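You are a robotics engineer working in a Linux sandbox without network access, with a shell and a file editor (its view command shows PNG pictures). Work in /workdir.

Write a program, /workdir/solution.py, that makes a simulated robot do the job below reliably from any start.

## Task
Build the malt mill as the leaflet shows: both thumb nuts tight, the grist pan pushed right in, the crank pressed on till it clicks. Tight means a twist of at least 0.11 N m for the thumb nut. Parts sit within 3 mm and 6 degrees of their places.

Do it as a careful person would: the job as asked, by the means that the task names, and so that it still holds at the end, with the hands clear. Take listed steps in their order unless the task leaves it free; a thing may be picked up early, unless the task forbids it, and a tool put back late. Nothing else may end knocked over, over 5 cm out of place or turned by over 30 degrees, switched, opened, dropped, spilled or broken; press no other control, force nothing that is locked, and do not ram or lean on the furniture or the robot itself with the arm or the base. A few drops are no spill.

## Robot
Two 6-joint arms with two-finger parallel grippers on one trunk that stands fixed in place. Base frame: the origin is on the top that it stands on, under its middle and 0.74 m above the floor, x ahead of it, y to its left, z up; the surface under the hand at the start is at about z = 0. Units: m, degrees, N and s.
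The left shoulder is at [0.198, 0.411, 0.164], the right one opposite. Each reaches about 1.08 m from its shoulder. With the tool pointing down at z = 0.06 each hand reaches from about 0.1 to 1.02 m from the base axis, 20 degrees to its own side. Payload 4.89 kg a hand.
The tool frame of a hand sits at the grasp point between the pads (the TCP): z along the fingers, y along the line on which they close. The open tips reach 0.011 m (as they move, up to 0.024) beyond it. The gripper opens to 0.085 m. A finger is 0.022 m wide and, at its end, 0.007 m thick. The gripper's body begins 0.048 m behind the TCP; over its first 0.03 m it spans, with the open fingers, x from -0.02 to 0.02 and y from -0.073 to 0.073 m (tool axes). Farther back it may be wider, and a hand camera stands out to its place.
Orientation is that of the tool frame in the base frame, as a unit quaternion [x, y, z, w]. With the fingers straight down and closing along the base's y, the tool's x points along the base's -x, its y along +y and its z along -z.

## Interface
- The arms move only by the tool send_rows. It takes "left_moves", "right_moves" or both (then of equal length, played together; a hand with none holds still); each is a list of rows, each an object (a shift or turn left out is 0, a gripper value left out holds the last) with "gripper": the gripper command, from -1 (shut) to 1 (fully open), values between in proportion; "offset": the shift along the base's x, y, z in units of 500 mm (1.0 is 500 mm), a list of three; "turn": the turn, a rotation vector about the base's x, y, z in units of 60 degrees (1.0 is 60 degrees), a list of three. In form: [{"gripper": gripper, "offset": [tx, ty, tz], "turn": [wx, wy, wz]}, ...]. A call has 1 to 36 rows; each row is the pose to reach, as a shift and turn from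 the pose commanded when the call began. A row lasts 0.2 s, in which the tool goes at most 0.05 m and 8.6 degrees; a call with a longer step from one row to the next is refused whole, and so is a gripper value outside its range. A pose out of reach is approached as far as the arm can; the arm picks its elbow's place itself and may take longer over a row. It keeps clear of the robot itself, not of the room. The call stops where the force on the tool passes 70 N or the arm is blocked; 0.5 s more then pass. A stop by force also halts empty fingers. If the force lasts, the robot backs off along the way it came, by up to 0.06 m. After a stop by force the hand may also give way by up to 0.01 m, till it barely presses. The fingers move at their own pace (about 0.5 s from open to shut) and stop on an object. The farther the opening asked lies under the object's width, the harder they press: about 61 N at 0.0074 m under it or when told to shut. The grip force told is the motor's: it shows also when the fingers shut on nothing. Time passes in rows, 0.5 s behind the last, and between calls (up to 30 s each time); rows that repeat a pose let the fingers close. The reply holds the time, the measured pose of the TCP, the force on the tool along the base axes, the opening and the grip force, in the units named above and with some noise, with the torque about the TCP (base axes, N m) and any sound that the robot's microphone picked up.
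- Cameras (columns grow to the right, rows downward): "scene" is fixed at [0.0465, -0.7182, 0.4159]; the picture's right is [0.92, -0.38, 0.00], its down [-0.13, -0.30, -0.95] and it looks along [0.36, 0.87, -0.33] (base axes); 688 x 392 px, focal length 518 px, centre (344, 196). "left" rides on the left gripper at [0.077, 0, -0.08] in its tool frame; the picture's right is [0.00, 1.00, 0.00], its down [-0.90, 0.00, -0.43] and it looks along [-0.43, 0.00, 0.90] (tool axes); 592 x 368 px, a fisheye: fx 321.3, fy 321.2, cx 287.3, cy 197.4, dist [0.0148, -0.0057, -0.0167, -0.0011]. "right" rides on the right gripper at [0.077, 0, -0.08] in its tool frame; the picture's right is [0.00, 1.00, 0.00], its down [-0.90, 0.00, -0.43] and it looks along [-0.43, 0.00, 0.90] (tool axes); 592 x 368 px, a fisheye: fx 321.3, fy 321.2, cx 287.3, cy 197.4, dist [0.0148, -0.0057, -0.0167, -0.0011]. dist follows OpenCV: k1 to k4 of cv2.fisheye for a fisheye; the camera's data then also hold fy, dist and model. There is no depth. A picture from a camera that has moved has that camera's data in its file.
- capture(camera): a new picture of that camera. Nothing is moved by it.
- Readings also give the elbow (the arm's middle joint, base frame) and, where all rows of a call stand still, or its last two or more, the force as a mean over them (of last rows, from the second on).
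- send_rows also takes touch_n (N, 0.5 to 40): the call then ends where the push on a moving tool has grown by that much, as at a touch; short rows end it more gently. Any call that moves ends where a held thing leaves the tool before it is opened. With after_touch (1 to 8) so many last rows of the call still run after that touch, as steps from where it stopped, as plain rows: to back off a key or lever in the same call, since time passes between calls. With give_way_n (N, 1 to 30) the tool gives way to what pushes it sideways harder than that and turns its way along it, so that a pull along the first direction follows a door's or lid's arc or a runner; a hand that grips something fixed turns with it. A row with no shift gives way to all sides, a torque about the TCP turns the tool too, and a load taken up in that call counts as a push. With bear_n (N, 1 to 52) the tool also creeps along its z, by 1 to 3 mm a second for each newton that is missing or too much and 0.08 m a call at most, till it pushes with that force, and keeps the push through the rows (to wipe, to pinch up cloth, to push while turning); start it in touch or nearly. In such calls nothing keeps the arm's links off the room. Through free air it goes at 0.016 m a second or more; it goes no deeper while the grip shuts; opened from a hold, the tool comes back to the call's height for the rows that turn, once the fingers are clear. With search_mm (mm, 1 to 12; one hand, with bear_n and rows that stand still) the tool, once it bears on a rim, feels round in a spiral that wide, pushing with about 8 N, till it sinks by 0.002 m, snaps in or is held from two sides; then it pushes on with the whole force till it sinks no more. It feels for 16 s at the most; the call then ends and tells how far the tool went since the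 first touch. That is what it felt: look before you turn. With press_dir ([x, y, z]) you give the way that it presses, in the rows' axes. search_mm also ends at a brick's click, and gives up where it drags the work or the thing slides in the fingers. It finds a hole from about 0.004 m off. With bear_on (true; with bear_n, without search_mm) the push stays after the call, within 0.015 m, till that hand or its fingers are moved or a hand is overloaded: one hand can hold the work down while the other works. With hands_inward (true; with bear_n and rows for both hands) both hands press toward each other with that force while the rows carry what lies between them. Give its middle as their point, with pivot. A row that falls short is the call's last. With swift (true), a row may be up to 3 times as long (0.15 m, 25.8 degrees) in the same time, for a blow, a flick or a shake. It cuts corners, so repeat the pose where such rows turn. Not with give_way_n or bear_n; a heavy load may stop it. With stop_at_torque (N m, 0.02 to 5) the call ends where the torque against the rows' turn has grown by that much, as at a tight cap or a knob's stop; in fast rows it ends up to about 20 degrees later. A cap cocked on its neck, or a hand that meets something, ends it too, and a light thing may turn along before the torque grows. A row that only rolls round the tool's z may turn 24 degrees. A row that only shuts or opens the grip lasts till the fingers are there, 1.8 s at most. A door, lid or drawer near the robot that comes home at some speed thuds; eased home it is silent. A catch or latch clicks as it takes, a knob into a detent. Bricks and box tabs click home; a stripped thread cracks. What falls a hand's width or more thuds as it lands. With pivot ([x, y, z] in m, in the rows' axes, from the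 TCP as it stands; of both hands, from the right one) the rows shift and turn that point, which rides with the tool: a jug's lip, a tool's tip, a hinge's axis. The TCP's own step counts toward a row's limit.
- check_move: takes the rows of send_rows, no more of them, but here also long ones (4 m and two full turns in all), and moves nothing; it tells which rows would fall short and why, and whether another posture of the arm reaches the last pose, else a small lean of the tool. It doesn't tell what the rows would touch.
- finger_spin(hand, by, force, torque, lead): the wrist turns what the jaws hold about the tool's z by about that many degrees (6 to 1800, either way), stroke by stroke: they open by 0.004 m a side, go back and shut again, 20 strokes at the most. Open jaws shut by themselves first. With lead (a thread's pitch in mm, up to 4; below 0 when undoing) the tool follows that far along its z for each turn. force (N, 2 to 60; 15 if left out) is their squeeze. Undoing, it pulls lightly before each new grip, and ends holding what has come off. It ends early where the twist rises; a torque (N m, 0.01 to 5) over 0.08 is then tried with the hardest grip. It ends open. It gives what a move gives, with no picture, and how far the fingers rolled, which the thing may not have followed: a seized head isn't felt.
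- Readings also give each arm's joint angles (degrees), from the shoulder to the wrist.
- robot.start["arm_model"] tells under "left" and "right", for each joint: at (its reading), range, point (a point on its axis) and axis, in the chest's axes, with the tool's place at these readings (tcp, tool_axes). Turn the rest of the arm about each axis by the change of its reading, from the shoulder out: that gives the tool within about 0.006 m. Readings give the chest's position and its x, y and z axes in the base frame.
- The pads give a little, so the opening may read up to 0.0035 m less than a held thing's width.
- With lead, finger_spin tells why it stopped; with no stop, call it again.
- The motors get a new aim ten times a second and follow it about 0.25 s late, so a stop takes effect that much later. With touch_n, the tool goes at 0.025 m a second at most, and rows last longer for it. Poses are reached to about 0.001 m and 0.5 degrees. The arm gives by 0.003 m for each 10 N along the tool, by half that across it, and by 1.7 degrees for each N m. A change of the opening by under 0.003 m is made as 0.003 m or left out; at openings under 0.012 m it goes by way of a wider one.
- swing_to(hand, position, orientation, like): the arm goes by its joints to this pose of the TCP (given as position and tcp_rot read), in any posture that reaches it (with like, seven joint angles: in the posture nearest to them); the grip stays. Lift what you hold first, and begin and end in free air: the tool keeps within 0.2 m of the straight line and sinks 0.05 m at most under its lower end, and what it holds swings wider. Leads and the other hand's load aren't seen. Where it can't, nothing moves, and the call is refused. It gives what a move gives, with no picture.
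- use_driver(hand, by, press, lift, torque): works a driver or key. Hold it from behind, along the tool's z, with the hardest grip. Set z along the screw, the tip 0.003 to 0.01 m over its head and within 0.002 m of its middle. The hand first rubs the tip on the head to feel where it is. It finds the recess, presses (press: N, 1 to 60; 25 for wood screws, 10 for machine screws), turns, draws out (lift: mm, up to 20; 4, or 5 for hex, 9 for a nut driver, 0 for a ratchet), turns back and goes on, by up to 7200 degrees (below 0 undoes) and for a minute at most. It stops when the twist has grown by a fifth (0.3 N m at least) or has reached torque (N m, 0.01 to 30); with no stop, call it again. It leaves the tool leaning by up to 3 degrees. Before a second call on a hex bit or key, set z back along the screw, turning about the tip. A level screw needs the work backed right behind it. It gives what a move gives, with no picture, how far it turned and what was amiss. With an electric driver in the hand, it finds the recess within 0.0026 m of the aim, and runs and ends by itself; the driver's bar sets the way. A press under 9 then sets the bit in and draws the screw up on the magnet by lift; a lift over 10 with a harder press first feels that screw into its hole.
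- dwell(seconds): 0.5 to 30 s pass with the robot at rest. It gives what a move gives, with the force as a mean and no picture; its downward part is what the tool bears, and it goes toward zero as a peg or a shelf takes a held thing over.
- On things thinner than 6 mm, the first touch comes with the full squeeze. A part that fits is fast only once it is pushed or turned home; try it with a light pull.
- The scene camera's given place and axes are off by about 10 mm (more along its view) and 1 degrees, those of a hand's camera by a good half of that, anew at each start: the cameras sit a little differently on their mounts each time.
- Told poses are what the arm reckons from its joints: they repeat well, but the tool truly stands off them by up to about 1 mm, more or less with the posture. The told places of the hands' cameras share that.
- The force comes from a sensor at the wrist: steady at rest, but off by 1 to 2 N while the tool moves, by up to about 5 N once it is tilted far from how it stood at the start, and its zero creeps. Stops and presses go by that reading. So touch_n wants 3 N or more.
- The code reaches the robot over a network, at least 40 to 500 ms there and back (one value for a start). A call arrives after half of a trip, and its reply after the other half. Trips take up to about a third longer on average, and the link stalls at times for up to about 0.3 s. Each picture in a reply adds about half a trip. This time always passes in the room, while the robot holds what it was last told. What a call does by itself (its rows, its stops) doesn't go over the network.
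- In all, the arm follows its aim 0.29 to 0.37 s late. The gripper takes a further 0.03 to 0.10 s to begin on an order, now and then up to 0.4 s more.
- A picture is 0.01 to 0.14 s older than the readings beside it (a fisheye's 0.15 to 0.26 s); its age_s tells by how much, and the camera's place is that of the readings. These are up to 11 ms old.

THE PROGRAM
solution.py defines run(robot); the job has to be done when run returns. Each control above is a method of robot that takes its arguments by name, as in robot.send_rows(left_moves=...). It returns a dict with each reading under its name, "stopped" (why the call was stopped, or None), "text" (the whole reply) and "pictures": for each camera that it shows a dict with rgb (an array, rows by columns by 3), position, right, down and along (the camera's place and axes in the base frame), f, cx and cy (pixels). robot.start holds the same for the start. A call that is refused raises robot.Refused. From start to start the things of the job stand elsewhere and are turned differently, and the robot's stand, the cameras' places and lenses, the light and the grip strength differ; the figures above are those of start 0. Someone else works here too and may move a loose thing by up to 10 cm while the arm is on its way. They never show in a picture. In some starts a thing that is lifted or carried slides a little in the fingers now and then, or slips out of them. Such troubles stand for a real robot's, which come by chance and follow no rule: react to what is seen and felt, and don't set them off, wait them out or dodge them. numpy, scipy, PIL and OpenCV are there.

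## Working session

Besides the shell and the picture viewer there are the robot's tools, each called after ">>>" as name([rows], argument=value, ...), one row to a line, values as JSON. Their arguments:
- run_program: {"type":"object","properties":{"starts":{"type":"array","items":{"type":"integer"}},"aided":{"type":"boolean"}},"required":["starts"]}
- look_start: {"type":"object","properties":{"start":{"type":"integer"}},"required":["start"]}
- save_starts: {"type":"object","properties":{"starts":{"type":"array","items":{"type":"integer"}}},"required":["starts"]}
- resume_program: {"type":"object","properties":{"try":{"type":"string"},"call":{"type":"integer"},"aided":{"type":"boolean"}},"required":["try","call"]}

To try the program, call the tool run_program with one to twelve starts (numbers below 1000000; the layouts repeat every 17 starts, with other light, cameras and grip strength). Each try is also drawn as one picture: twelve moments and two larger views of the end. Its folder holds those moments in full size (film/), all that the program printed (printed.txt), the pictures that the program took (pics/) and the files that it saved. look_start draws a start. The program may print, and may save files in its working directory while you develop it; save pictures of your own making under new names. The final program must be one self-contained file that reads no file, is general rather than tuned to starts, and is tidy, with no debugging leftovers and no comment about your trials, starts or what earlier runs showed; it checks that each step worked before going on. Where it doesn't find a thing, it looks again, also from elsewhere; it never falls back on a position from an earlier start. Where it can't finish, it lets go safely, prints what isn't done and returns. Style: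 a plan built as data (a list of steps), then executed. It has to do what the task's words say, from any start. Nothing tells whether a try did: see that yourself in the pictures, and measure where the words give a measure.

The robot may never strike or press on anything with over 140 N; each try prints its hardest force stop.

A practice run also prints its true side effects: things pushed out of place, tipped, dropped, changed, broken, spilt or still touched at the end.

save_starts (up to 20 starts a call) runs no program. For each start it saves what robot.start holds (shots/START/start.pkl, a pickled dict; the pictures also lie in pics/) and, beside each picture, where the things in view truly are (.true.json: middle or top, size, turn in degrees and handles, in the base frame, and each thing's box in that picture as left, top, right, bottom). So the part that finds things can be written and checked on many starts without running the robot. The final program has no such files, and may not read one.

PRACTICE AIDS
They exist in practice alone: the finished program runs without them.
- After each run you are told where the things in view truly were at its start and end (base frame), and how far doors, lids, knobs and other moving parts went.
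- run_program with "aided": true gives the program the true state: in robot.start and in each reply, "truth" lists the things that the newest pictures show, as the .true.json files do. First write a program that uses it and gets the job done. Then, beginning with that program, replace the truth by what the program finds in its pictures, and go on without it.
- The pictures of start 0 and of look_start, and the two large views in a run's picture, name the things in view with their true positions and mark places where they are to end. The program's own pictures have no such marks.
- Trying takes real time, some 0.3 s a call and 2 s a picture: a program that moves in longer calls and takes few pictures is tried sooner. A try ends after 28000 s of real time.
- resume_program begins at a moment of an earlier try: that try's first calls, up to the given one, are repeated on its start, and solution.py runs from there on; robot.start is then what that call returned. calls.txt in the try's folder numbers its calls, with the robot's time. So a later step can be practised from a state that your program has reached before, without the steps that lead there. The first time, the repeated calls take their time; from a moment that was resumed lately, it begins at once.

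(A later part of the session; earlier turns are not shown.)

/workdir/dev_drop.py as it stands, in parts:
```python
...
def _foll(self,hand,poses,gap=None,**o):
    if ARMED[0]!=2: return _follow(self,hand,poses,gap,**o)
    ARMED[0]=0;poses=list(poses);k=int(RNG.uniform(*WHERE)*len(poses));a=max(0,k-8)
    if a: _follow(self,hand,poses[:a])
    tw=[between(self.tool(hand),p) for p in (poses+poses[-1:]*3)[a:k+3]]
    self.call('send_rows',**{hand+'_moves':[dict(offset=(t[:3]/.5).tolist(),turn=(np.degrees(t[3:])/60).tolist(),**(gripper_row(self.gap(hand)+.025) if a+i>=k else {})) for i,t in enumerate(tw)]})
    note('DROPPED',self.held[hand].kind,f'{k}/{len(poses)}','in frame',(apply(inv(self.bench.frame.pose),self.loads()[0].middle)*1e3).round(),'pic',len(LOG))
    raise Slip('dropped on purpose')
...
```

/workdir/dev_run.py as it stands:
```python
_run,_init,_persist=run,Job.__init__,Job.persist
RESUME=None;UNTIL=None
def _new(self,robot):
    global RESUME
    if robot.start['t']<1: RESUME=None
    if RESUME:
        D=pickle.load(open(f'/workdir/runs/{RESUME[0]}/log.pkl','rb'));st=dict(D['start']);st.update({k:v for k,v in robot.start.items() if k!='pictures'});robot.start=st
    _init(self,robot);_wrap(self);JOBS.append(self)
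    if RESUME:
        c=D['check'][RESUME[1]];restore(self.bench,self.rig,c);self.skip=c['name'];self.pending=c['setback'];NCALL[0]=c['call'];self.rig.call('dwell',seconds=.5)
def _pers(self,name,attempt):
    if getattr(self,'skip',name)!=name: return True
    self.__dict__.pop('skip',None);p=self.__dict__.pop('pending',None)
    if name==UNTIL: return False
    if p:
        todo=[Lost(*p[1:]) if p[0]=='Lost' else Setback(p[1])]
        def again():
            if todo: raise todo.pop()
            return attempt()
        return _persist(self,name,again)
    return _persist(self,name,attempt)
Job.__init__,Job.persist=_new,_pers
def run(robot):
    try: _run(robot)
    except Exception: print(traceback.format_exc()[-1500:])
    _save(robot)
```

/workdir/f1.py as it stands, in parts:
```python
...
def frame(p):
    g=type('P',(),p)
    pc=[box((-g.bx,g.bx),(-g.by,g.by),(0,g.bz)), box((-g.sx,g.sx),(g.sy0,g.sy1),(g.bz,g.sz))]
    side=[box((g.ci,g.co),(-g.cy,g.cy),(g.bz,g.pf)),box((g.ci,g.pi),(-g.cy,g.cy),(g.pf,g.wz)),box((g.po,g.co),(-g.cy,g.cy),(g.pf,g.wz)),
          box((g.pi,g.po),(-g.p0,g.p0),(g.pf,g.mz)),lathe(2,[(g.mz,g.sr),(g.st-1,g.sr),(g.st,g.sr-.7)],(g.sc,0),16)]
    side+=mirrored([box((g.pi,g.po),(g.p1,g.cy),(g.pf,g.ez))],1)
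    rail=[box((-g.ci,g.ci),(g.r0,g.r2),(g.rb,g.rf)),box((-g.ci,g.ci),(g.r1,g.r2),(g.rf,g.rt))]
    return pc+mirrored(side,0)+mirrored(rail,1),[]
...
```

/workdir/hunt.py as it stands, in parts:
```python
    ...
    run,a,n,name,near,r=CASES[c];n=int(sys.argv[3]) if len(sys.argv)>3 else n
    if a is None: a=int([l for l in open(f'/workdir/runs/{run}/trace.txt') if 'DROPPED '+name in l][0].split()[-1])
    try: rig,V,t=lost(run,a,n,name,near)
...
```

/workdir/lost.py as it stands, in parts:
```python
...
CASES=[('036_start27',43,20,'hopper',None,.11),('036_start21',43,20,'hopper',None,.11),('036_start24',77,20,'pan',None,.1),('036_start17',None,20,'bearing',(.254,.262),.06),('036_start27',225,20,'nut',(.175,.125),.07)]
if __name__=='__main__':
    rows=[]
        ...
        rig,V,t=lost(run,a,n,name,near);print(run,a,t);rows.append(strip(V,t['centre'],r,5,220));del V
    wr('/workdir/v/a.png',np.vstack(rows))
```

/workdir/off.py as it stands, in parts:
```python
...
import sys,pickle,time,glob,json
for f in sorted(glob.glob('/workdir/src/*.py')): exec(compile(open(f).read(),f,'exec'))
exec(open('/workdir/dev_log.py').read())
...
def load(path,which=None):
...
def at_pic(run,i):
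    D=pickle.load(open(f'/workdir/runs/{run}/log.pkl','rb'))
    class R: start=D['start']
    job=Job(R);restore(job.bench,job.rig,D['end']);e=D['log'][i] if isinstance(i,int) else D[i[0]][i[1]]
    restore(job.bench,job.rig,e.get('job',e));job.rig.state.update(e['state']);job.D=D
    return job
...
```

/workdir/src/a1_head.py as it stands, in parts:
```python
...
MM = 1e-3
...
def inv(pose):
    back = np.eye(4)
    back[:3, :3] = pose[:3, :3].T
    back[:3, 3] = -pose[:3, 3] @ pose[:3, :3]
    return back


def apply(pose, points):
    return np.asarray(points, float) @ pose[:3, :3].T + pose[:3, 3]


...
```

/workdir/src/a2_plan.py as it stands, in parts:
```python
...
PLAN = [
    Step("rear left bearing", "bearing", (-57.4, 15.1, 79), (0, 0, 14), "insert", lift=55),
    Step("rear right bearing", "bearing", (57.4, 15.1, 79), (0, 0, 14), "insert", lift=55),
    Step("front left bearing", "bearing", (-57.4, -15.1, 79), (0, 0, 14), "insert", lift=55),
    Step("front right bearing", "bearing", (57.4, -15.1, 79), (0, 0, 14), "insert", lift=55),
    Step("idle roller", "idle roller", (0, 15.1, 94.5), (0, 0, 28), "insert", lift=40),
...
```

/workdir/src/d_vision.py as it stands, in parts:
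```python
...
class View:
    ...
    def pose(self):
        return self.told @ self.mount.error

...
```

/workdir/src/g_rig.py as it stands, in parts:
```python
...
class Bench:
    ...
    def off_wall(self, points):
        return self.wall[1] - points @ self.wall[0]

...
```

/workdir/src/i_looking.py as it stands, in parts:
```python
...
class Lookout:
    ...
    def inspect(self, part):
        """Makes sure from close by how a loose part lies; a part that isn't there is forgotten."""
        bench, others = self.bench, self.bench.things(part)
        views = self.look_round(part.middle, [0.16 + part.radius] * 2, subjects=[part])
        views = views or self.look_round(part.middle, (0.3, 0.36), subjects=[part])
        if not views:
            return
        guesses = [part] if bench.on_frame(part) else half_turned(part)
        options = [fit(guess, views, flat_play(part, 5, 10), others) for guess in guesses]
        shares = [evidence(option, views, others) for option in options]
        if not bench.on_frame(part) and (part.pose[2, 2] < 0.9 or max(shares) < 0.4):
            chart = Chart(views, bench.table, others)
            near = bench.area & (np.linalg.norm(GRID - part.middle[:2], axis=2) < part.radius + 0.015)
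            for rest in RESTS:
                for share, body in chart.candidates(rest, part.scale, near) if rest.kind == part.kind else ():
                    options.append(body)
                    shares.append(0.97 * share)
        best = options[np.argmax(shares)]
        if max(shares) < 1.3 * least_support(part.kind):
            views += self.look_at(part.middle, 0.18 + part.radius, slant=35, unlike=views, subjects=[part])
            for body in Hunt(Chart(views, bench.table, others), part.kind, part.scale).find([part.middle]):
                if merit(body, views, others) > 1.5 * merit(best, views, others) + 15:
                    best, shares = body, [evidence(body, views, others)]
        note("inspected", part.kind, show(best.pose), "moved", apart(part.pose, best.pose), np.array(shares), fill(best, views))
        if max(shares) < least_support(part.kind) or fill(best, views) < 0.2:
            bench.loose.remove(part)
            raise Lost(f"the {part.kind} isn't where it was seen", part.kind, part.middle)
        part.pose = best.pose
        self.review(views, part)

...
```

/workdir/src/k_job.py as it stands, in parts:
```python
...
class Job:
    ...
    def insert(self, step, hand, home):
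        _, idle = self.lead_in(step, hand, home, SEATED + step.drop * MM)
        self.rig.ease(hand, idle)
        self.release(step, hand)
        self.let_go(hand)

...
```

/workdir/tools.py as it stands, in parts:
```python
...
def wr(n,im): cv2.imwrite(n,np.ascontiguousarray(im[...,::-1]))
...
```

>>> run_program(starts=[39,41,45,46,47,48,49,50], aided=true)

```text
start 39: the program ran to its end; ended at 2118 s after 761 calls; force stops 0; side effects: mm crank was dropped, not set down; mm pan was dropped, not set down; mm bearing3 was dropped, not set down; picture: runs/038_start39/film.png
truly, at the start (base frame, m): mill frame middle [0.223, 0.113, 0.055], turned 13.0 degrees; bronze bearing middle [0.081, 0.047, 0.008], turned -28.0 degrees; bronze bearing middle [0.202, 0.247, 0.008], turned 165.0 degrees; bronze bearing middle [0.079, 0.216, 0.008], turned 121.0 degrees; bronze bearing middle [0.151, 0.371, 0.008], turned 145.0 degrees; drive roller middle [0.35, -0.088, 0.012], turned 35.0 degrees; idle roller middle [0.399, -0.039, 0.012], turned -145.0 degrees; keeper bar middle [0.485, 0.189, 0.002], turned -114.0 degrees; keeper bar middle [0.197, 0.38, 0.002], turned -5.0 degrees; malt hopper middle [0.422, 0.329, 0.042], turned -81.0 degrees; grist pan middle [0.257, 0.54, 0.012], turned -98.0 degrees; thumb nut middle [0.209, -0.145, 0.0], turned -84.0 degrees; thumb nut middle [0.164, -0.141, 0.0], turned 56.0 degrees; mill crank middle [0.247, -0.27, 0.002], turned -28.0 degrees; leaflet middle [0.607, -0.157, 0.135], turned -83.0 degrees; roller cradle middle [0.371, -0.059, -0.003], turned -55.0 degrees
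truly, at the end (base frame, m): mill frame middle [0.217, 0.111, 0.055], turned 12.0 degrees; bronze bearing middle [0.276, 0.108, 0.086], turned 12.0 degrees; keeper bar middle [0.273, 0.123, 0.102], turned -166.0 degrees; malt hopper middle [0.216, 0.111, 0.124], turned -168.0 degrees; grist pan middle [0.22, 0.101, 0.029], turned 12.0 degrees; mill crank middle [0.332, 0.12, 0.053], turned 110.0 degrees
drops: ['rear right beari', 'front left beari', 'right keeper bar', 'crank', 'hopper', 'grist pan into t'] {"left thumb nut: the fingers didn't close on the thumb nut as they should": 1, "left thumb nut: the thumb nut isn't where it was seen": 1, 'The malt mill is built.': 1}
real 1966

start 41: the program ran to its end; ended at 1193 s after 430 calls; force stops 0; side effects: none; picture: runs/038_start41/film.png
truly, at the start (base frame, m): mill frame middle [0.093, -0.141, 0.055], turned 91.0 degrees; bronze bearing middle [0.237, -0.196, 0.009], turned 132.0 degrees; bronze bearing middle [0.38, -0.068, 0.009], turned -132.0 degrees; bronze bearing middle [0.173, 0.019, 0.009], turned 57.0 degrees; bronze bearing middle [0.227, -0.135, 0.009], turned 43.0 degrees; drive roller middle [0.318, -0.324, 0.012], turned 23.0 degrees; idle roller middle [0.374, -0.286, 0.012], turned -157.0 degrees; keeper bar middle [0.271, 0.247, 0.003], turned 130.0 degrees; keeper bar middle [0.33, -0.128, 0.003], turned -158.0 degrees; malt hopper middle [0.37, 0.045, 0.042], turned -74.0 degrees; grist pan middle [0.498, 0.224, 0.013], turned -43.0 degrees; thumb nut middle [0.153, -0.291, 0.001], turned -18.0 degrees; thumb nut middle [0.042, -0.288, 0.001], turned 32.0 degrees; mill crank middle [0.254, -0.529, 0.003], turned 21.0 degrees; leaflet middle [0.558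, -0.365, 0.132], turned -84.0 degrees; roller cradle middle [0.343, -0.299, -0.002], turned -67.0 degrees
truly, at the end (base frame, m): mill frame middle [0.164, -0.115, 0.055], turned 91.0 degrees; bronze bearing middle [0.149, -0.06, 0.085], turned -89.0 degrees; bronze bearing middle [0.179, -0.17, 0.085], turned 91.0 degrees; bronze bearing middle [0.178, -0.06, 0.085], turned 91.0 degrees; bronze bearing middle [0.15, -0.171, 0.085], turned -90.0 degrees; drive roller middle [0.442, -0.099, 0.007], turned 171.0 degrees; idle roller middle [0.15, -0.115, 0.085], turned -179.0 degrees; keeper bar middle [0.271, 0.247, 0.003], turned 130.0 degrees; keeper bar middle [0.465, -0.116, 0.003], turned 177.0 degrees; malt hopper middle [0.379, 0.359, 0.042], turned -30.0 degrees; grist pan middle [0.498, 0.224, 0.013], turned -43.0 degrees; thumb nut middle [0.153, -0.291, 0.001], turned -18.0 degrees; thumb nut middle [0.042, -0.288, 0.001], turned 32.0 degrees; mill crank middle [0.254, -0.529, 0.003], turned 21.0 degrees; leaflet middle [0.559, -0.366, 0.132], turned -84.0 degrees
drops: ['front right bear', 'drive roller'] {'drive roller: no grasp fits the drive roller': 22, "Not done: drive roller, left keeper bar, right keeper bar, left thumb nut, right thumb nut, crank, hopper, grist pan into the frame's mouth, grist pan right in": 1}
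real 1134

start 45: the program ran to its end; ended at 1013 s after 348 calls; force stops 0; side effects: none; picture: runs/038_start45/film.png
truly, at the start (base frame, m): mill frame middle [0.345, 0.149, 0.054], turned -99.0 degrees; bronze bearing middle [0.33, 0.451, 0.009], turned -4.0 degrees; bronze bearing middle [0.158, 0.118, 0.009], turned 3.0 degrees; bronze bearing middle [0.373, 0.467, 0.009], turned 68.0 degrees; bronze bearing middle [0.239, 0.174, 0.009], turned 19.0 degrees; drive roller middle [0.373, -0.102, 0.013], turned -2.0 degrees; idle roller middle [0.438, -0.093, 0.013], turned 177.0 degrees; keeper bar middle [0.327, 0.295, 0.003], turned 97.0 degrees; keeper bar middle [0.209, 0.307, 0.003], turned 175.0 degrees; malt hopper middle [0.196, 0.581, 0.042], turned 83.0 degrees; grist pan middle [0.573, 0.334, 0.013], turned -171.0 degrees; thumb nut middle [0.116, 0.109, 0.001], turned -149.0 degrees; thumb nut middle [0.274, -0.095, 0.001], turned 103.0 degrees; mill crank middle [0.271, -0.163, 0.004], turned 2.0 degrees; leaflet middle [0.609, -0.034, 0.124], turned -83.0 degrees; roller cradle middle [0.406, -0.092, -0.001], turned -93.0 degrees
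truly, at the end (base frame, m): mill frame middle [0.345, 0.149, 0.054], turned -99.0 degrees; bronze bearing middle [0.351, 0.093, 0.084], turned -99.0 degrees; bronze bearing middle [0.339, 0.205, 0.084], turned 81.0 degrees; bronze bearing middle [0.368, 0.201, 0.084], turned 81.0 degrees; drive roller middle [0.373, -0.102, 0.013], turned -2.0 degrees; idle roller middle [0.438, -0.093, 0.013], turned 177.0 degrees; keeper bar middle [0.378, 0.409, 0.001], turned -56.0 degrees; keeper bar middle [0.209, 0.307, 0.003], turned 175.0 degrees; malt hopper middle [0.179, 0.607, 0.042], turned 61.0 degrees; grist pan middle [0.573, 0.334, 0.013], turned -171.0 degrees; thumb nut middle [0.116, 0.109, 0.001], turned -149.0 degrees; thumb nut middle [0.274, -0.095, 0.001], turned 103.0 degrees; mill crank middle [0.271, -0.163, 0.004], turned 2.0 degrees
drops: ['rear left bearin', 'front right bear'] {'front right bearing: a part slipped out of the fingers': 1, 'front right bearing: no grasp fits the bearing': 22, "Not done: front right bearing, idle roller, drive roller, left keeper bar, right keeper bar, left thumb nut, right thumb nut, crank, hopper, grist pan into the frame's mouth, grist pan right in": 1}
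real 925

start 46: the program ran to its end; ended at 2213 s after 815 calls; force stops 0; side effects: none; picture: runs/038_start46/film.png
truly, at the start (base frame, m): mill frame middle [0.414, -0.029, 0.058], turned 94.0 degrees; bronze bearing middle [0.362, 0.095, 0.012], turned 69.0 degrees; bronze bearing middle [0.283, -0.086, 0.012], turned 99.0 degrees; bronze bearing middle [0.211, -0.117, 0.012], turned -18.0 degrees; bronze bearing middle [0.247, 0.05, 0.012], turned 65.0 degrees; drive roller middle [0.375, -0.259, 0.016], turned 3.0 degrees; idle roller middle [0.44, -0.244, 0.016], turned -178.0 degrees; keeper bar middle [0.179, 0.343, 0.006], turned -92.0 degrees; keeper bar middle [0.4, 0.194, 0.006], turned -45.0 degrees; malt hopper middle [0.549, 0.199, 0.045], turned -59.0 degrees; grist pan middle [0.52, 0.393, 0.016], turned -130.0 degrees; thumb nut middle [0.233, -0.2, 0.004], turned -94.0 degrees; thumb nut middle [0.098, -0.057, 0.004], turned 32.0 degrees; mill crank middle [0.248, -0.368, 0.006], turned -37.0 degrees; leaflet middle [0.614, -0.327, 0.134], turned -94.0 degrees; roller cradle middle [0.407, -0.246, 0.001], turned -88.0 degrees
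truly, at the end (base frame, m): mill frame middle [0.394, -0.027, 0.058], turned 96.0 degrees; bronze bearing middle [0.374, 0.028, 0.088], turned 96.0 degrees; bronze bearing middle [0.403, 0.03, 0.088], turned 96.0 degrees; bronze bearing middle [0.385, -0.083, 0.088], turned -84.0 degrees; bronze bearing middle [0.414, -0.08, 0.088], turned 96.0 degrees; drive roller middle [0.407, -0.013, 0.088], turned -174.0 degrees; idle roller middle [0.379, -0.028, 0.088], turned -174.0 degrees; keeper bar middle [0.389, 0.029, 0.104], turned 96.0 degrees; keeper bar middle [0.4, -0.082, 0.104], turned -85.0 degrees; malt hopper middle [0.653, 0.08, 0.039], turned -16.0 degrees; grist pan middle [0.52, 0.393, 0.016], turned -130.0 degrees; thumb nut middle [0.399, -0.082, 0.122], turned -170.0 degrees; thumb nut middle [0.388, 0.029, 0.122], turned -34.0 degrees; mill crank middle [0.397, 0.086, 0.056], turned -167.0 degrees
drops: ['rear left bearin', 'rear right beari', 'front left beari', 'drive roller', 'left thumb nut', 'right thumb nut', 'crank', 'hopper'] {"front left bearing: it doesn't go in": 1, 'hopper: no grasp fits the hopper': 23, "Not done: hopper, grist pan into the frame's mouth, grist pan right in": 1}
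real 2127

start 47: the program ran to its end; ended at 1922 s after 701 calls; force stops 0; side effects: none; picture: runs/038_start47/film.png
truly, at the start (base frame, m): mill frame middle [0.292, 0.01, 0.056], turned -50.0 degrees; bronze bearing middle [0.448, -0.104, 0.007], turned -69.0 degrees; bronze bearing middle [0.278, 0.167, 0.007], turned 146.0 degrees; bronze bearing middle [0.345, 0.228, 0.007], turned -6.0 degrees; bronze bearing middle [0.531, 0.252, 0.007], turned -65.0 degrees; drive roller middle [0.252, -0.207, 0.011], turned -13.0 degrees; idle roller middle [0.323, -0.209, 0.011], turned 167.0 degrees; keeper bar middle [0.521, 0.188, 0.001], turned 179.0 degrees; keeper bar middle [0.397, 0.217, 0.001], turned -132.0 degrees; malt hopper middle [0.521, 0.077, 0.042], turned -103.0 degrees; grist pan middle [0.308, 0.415, 0.011], turned -156.0 degrees; thumb nut middle [0.176, -0.204, -0.001], turned -100.0 degrees; mill crank middle [0.248, -0.416, 0.001], turned 0.0 degrees; leaflet middle [0.506, -0.392, 0.127], turned -89.0 degrees; roller cradle middle [0.289, -0.202, -0.004], turned -103.0 degrees
truly, at the end (base frame, m): mill frame middle [0.291, 0.011, 0.056], turned -50.0 degrees; bronze bearing middle [0.317, -0.044, 0.088], turned 130.0 degrees; bronze bearing middle [0.242, 0.046, 0.088], turned -50.0 degrees; keeper bar middle [0.329, -0.034, 0.104], turned -50.0 degrees; malt hopper middle [0.292, 0.01, 0.127], turned -50.0 degrees; grist pan middle [0.283, 0.004, 0.029], turned -50.0 degrees; thumb nut middle [0.329, -0.034, 0.123], turned -90.0 degrees; thumb nut middle [0.254, 0.056, 0.123], turned -61.0 degrees; mill crank middle [0.354, -0.089, 0.054], turned -143.0 degrees
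drops: ['front left beari', 'drive roller', 'left keeper bar', 'right keeper bar', 'left thumb nut', 'crank', 'hopper'] {"grist pan into the frame's mouth: the left arm fell short": 1, 'The malt mill is built.': 1}
real 1775

start 48: the program ran to its end; ended at 2704 s after 885 calls; force stops 0; side effects: none; picture: runs/038_start48/film.png
truly, at the start (base frame, m): mill frame middle [0.353, 0.153, 0.061], turned 97.0 degrees; bronze bearing middle [0.255, 0.351, 0.016], turned 98.0 degrees; bronze bearing middle [0.208, 0.21, 0.016], turned -11.0 degrees; bronze bearing middle [0.032, 0.124, 0.016], turned 52.0 degrees; bronze bearing middle [0.211, 0.158, 0.016], turned -12.0 degrees; drive roller middle [0.287, -0.05, 0.019], turned -27.0 degrees; idle roller middle [0.35, -0.069, 0.019], turned 153.0 degrees; keeper bar middle [0.007, 0.313, 0.01], turned -81.0 degrees; keeper bar middle [0.098, 0.269, 0.01], turned 137.0 degrees; malt hopper middle [0.355, 0.374, 0.049], turned 90.0 degrees; grist pan middle [0.1, 0.571, 0.019], turned 79.0 degrees; thumb nut middle [0.221, 0.091, 0.008], turned 86.0 degrees; thumb nut middle [0.147, -0.045, 0.008], turned -121.0 degrees; mill crank middle [0.079, -0.105, 0.01], turned 2.0 degrees; leaflet middle [0.549, -0.144, 0.125], turned -81.0 degrees; roller cradle middle [0.321, -0.054, 0.005], turned -117.0 degrees
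truly, at the end (base frame, m): mill frame middle [0.355, 0.151, 0.061], turned 124.0 degrees; bronze bearing middle [0.336, 0.204, 0.091], turned 124.0 degrees; bronze bearing middle [0.312, 0.188, 0.091], turned -56.0 degrees; bronze bearing middle [0.398, 0.113, 0.091], turned 124.0 degrees; idle roller middle [0.344, 0.141, 0.091], turned -146.0 degrees; malt hopper middle [0.354, 0.15, 0.128], turned 124.0 degrees; grist pan middle [0.363, 0.157, 0.036], turned 124.0 degrees; thumb nut middle [0.324, 0.196, 0.124], turned 74.0 degrees; mill crank middle [0.305, 0.25, 0.059], turned 33.0 degrees
drops: ['drive roller', 'right keeper bar', 'left thumb nut', 'hopper', 'grist pan into t'] {'drive roller: no grasp fits the drive roller': 16, 'The malt mill is built.': 1}
real 2270

start 49: the program ran to its end; ended at 2938 s after 1017 calls; force stops 0; side effects: none; picture: runs/038_start49/film.png
truly, at the start (base frame, m): mill frame middle [0.35, 0.031, 0.058], turned -86.0 degrees; bronze bearing middle [0.328, -0.118, 0.01], turned -132.0 degrees; bronze bearing middle [0.522, 0.285, 0.01], turned -177.0 degrees; bronze bearing middle [0.499, 0.058, 0.01], turned -64.0 degrees; drive roller middle [0.436, -0.169, 0.014], turned 10.0 degrees; idle roller middle [0.501, -0.144, 0.014], turned -170.0 degrees; keeper bar middle [0.196, 0.042, 0.004], turned -69.0 degrees; keeper bar middle [0.252, 0.465, 0.004], turned 133.0 degrees; malt hopper middle [0.312, 0.203, 0.045], turned 24.0 degrees; grist pan middle [0.412, 0.446, 0.014], turned 157.0 degrees; thumb nut middle [0.225, -0.076, 0.002], turned -93.0 degrees; thumb nut middle [0.225, -0.153, 0.002], turned 15.0 degrees; mill crank middle [0.199, -0.309, 0.004], turned 23.0 degrees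; leaflet middle [0.658, -0.271, 0.125], turned -83.0 degrees; roller cradle middle [0.467, -0.15, -0.001], turned -80.0 degrees
truly, at the end (base frame, m): mill frame middle [0.369, 0.051, 0.058], turned -75.0 degrees; bronze bearing middle [0.368, 0.111, 0.09], turned -75.0 degrees; bronze bearing middle [0.339, 0.103, 0.09], turned -75.0 degrees; bronze bearing middle [0.369, -0.009, 0.09], turned -75.0 degrees; bronze bearing middle [0.398, -0.001, 0.09], turned -75.0 degrees; drive roller middle [0.357, 0.036, 0.089], turned -165.0 degrees; idle roller middle [0.384, 0.055, 0.089], turned 15.0 degrees; keeper bar middle [0.353, 0.107, 0.106], turned 105.0 degrees; keeper bar middle [0.383, -0.005, 0.106], turned 105.0 degrees; malt hopper middle [0.368, 0.053, 0.128], turned -73.0 degrees; grist pan middle [0.358, 0.05, 0.032], turned -75.0 degrees; thumb nut middle [0.353, 0.107, 0.125], turned -108.0 degrees; thumb nut middle [0.384, -0.004, 0.125], turned -14.0 degrees; mill crank middle [0.384, -0.064, 0.056], turned -169.0 degrees
drops: ['rear right beari', 'left thumb nut', 'right thumb nut', 'crank', 'hopper', 'grist pan into t'] {'rear left bearing: a part slipped out of the fingers': 2, "front left bearing: the bearing isn't where it was seen": 3, 'right keeper bar: the right arm fell short': 2, 'right thumb nut: a part slipped out of the fingers': 1, 'The malt mill is built.': 1}
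real 2659

start 50: the program ran to its end; ended at 2013 s after 665 calls; force stops 0; side effects: none; picture: runs/038_start50/film.png
truly, at the start (base frame, m): mill frame middle [0.339, -0.181, 0.065], turned -175.0 degrees; bronze bearing middle [0.244, 0.113, 0.016], turned 125.0 degrees; bronze bearing middle [0.185, -0.006, 0.016], turned 146.0 degrees; bronze bearing middle [0.163, -0.179, 0.016], turned 176.0 degrees; bronze bearing middle [0.134, 0.23, 0.016], turned 93.0 degrees; drive roller middle [0.419, -0.449, 0.02], turned 36.0 degrees; idle roller middle [0.467, -0.397, 0.02], turned -144.0 degrees; keeper bar middle [0.349, 0.046, 0.01], turned 176.0 degrees; keeper bar middle [0.297, 0.004, 0.01], turned -129.0 degrees; malt hopper middle [0.519, 0.053, 0.052], turned 74.0 degrees; grist pan middle [0.451, 0.252, 0.02], turned -98.0 degrees; thumb nut middle [0.162, -0.309, 0.008], turned 170.0 degrees; thumb nut middle [0.281, -0.384, 0.008], turned -131.0 degrees; mill crank middle [0.236, -0.474, 0.011], turned 3.0 degrees
truly, at the end (base frame, m): mill frame middle [0.342, -0.179, 0.065], turned -176.0 degrees; bronze bearing middle [0.401, -0.19, 0.097], turned -176.0 degrees; drive roller middle [0.329, -0.165, 0.097], turned -86.0 degrees; idle roller middle [0.342, -0.194, 0.097], turned -86.0 degrees; keeper bar middle [0.284, -0.184, 0.113], turned -175.0 degrees; malt hopper middle [0.342, -0.18, 0.136], turned -175.0 degrees; grist pan middle [0.34, -0.168, 0.038], turned -176.0 degrees; thumb nut middle [0.284, -0.184, 0.132], turned 15.0 degrees; thumb nut middle [0.4, -0.175, 0.132], turned 48.0 degrees; mill crank middle [0.224, -0.173, 0.063], turned -81.0 degrees; roller cradle middle [0.466, -0.422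, 0.005], turned -34.0 degrees
drops: ['front left beari', 'drive roller', 'right keeper bar', 'crank', 'hopper'] {'crank: a part slipped out of the fingers': 1, 'The malt mill is built.': 1}
real 1823
```

```bash
cd /workdir; cat > ng.py <<'E'
# ng.py RUN.. : state at the first 'no grasp' setback, and the last pictures
import sys;sys.path.insert(0,'/workdir')
from off import *
def first(run,what='no grasp'):
    D=pickle.load(open(f'/workdir/runs/{run}/log.pkl','rb'))
    k=next(i for i,c in enumerate(D['check']) if c['setback'] and what in c['setback'][1]);name=D['check'][k]['name'];del D
    job=at_pic(run,('check',k));job.k=k;job.step=[s for s in PLAN if s.name==name][0]
    L=open(f'/workdir/runs/{run}/trace.txt').read().split('\n');i=next(i for i,l in enumerate(L) if f' cp{k} ' in l)
    job.pics=[int(l.split('[')[1][:-1]) for l in L[:i] if 'capture' in l][-2:]
    ins=[l for l in L[:i] if 'inspected '+job.step.kind in l][-1];p=np.array(eval(ins[ins.index('['):ins.index(']')+1]))[:3]*MM
    job.part=min(job.bench.loose,key=lambda b:np.linalg.norm(b.pose[:3,3]-p));job.ins=ins
    return job
if __name__=='__main__':
    ims=[]
    for run in sys.argv[1:]:
        job=first(run);b=job.bench;print(run,'cp',job.k,job.ins[4:200],'in frame',(apply(inv(b.frame.pose),job.part.middle)*1e3).round(),'wall',b.off_wall(job.part.middle).round(3))
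        ims.append(np.hstack([cv2.imdecode(np.frombuffer(job.D['log'][i]['pic']['png'],np.uint8),1)[40:330,90:500] for i in job.pics]));del job
    wr('/workdir/v/a.png',np.vstack(ims))
E
python3 ng.py 038_start41 038_start45 038_start46 038_start48
```

```text
038_start41 cp 14  inspected drive roller [440.04,-110.71,7.16,0.0,0.0,80.69] moved [0.0,0.659] [0.365, 0.128, 0.356, 0.237, 0.094, 0.1, 0.101, 0.095, 0.08, 0.166, 0.149, 0.185, 0.15, 0.103, 0.084] 0.98699998855590 in frame [  13. -278.   14.] wall 0.256
038_start45 cp 9  inspected bearing [385.94,175.98,9.76,0.42,-0.02,74.15] moved [0.0,0.163] [0.476] 1.0 in frame [-33.  36.  32.] wall 0.394
038_start46 cp 28  inspected hopper [605.73,93.38,39.51,15.47,90.0,0.0] moved [0.0,0.084] [0.499, 0.499, 0.073, 0.055, 0.075, 0.06, 0.066, 0.053, 0.055, 0.06, 0.067, 0.03, 0.483, 0.124, 0.485, 0.152, 0.135, 0.152,  in frame [  79. -268.   43.] wall 0.082
038_start48 cp 12  inspected drive roller [33.72,61.7,13.49,0.0,0.0,119.58] moved [0.001,0.256] [0.349, 0.152, 0.338, 0.148, 0.169, 0.136, 0.092, 0.202, 0.126, 0.071, 0.121, 0.106, 0.092, 0.177, 0.152] 0.9139999747 in frame [119. 315.  13.] wall 0.646
```

View /workdir/v/a.png

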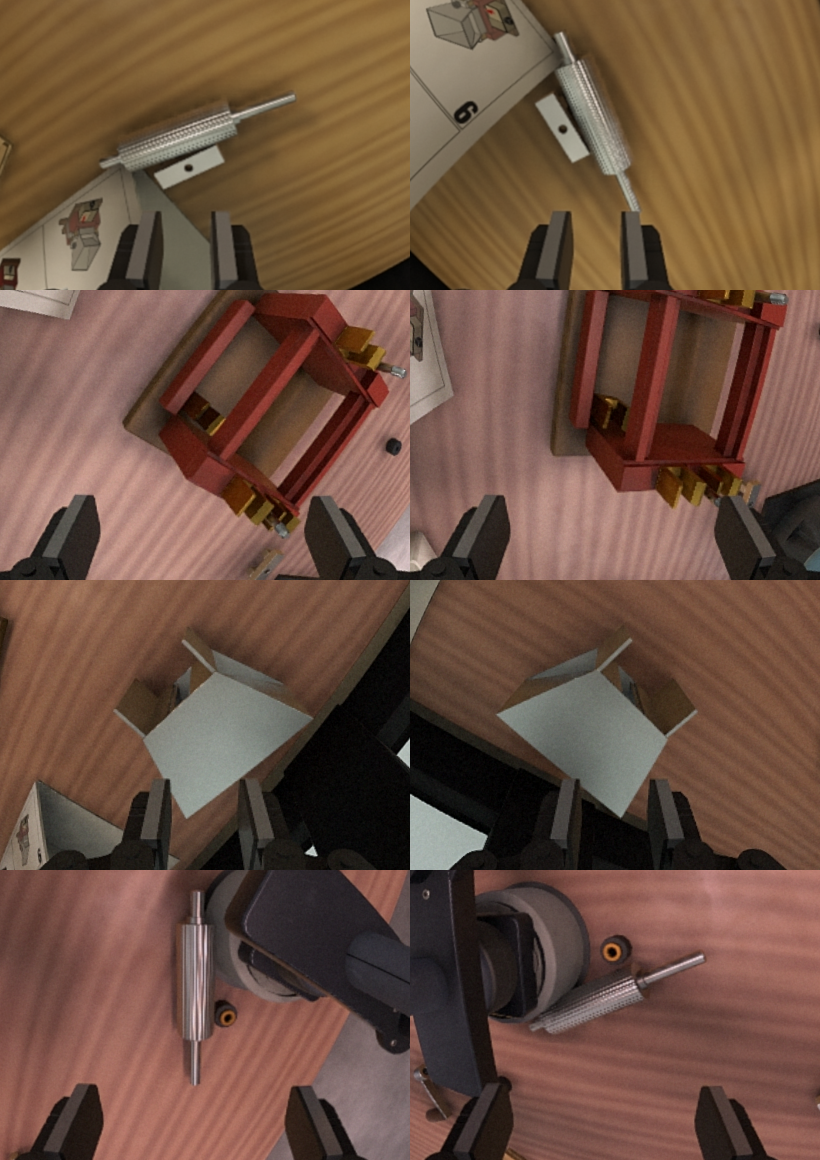

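```bash
cd /workdir && ls && wc -l src/* && cat build.sh dev.sh
```

```text
__pycache__
build.sh
cal1.py
cal2.py
dev.sh
dev_drop.py
dev_log.py
dev_run.py
dev_stress.py
e_.py
ex1.py
ex10.py
ex2.py
ex3.py
ex4.py
ex5.py
ex6.py
ex7.py
ex8.py
ex9.py
exlib.py
f1.pkl
f1.py
f2.pkl
f2.py
f3.pkl
f3.py
f4.py
final_v9.py
fitshape.py
hunt.py
layouts
layouts.py
lib0.py
lost.py
mock.py
mounts006.pkl
ng.py
nt.sh
nuts.py
off.py
old
pics
plan_study.py
rests.py
review.py
runs
selfmodel.py
shapes_par.py
shots
slides.py
slides2.py
slips.py
sm2.py
sm3.py
sm4.py
sm5.py
sm6.py
sm7.py
sm8.py
solution.py
src
src_v5
src_v6
src_v7
src_v8
src_v9
start0
stock.py
sub.py
t1.py
t2.py
t3.py
t4.py
tools.py
tr.sh
tru.py
v
verdict.py
   138 src/a1_head.py
    43 src/a2_plan.py
   176 src/b_shape.py
   103 src/c_parts.py
   336 src/d_vision.py
   119 src/e_arm.py
    85 src/f_grasps.py
   385 src/g_rig.py
   184 src/h_finding.py
   126 src/h_strays.py
   283 src/i_looking.py
   365 src/j_planning.py
   447 src/k_job.py
  2790 total
#!/bin/bash
# usage: build.sh [extra dev files...]   |   build.sh --final
cd /workdir
if [ "$1" = "--final" ]; then cat src/*.py | grep -v '^\s*note(' > solution.py; else cat src/*.py "$@" > solution.py; fi
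python3 -m py_compile solution.py
#!/bin/bash
# dev.sh ['python lines, e.g. RESUME=("012_start4",5);UNTIL="crank"']
cd /workdir; echo "$1" > /tmp/dev_opts.py; ./build.sh dev_log.py dev_run.py /tmp/dev_opts.py
```

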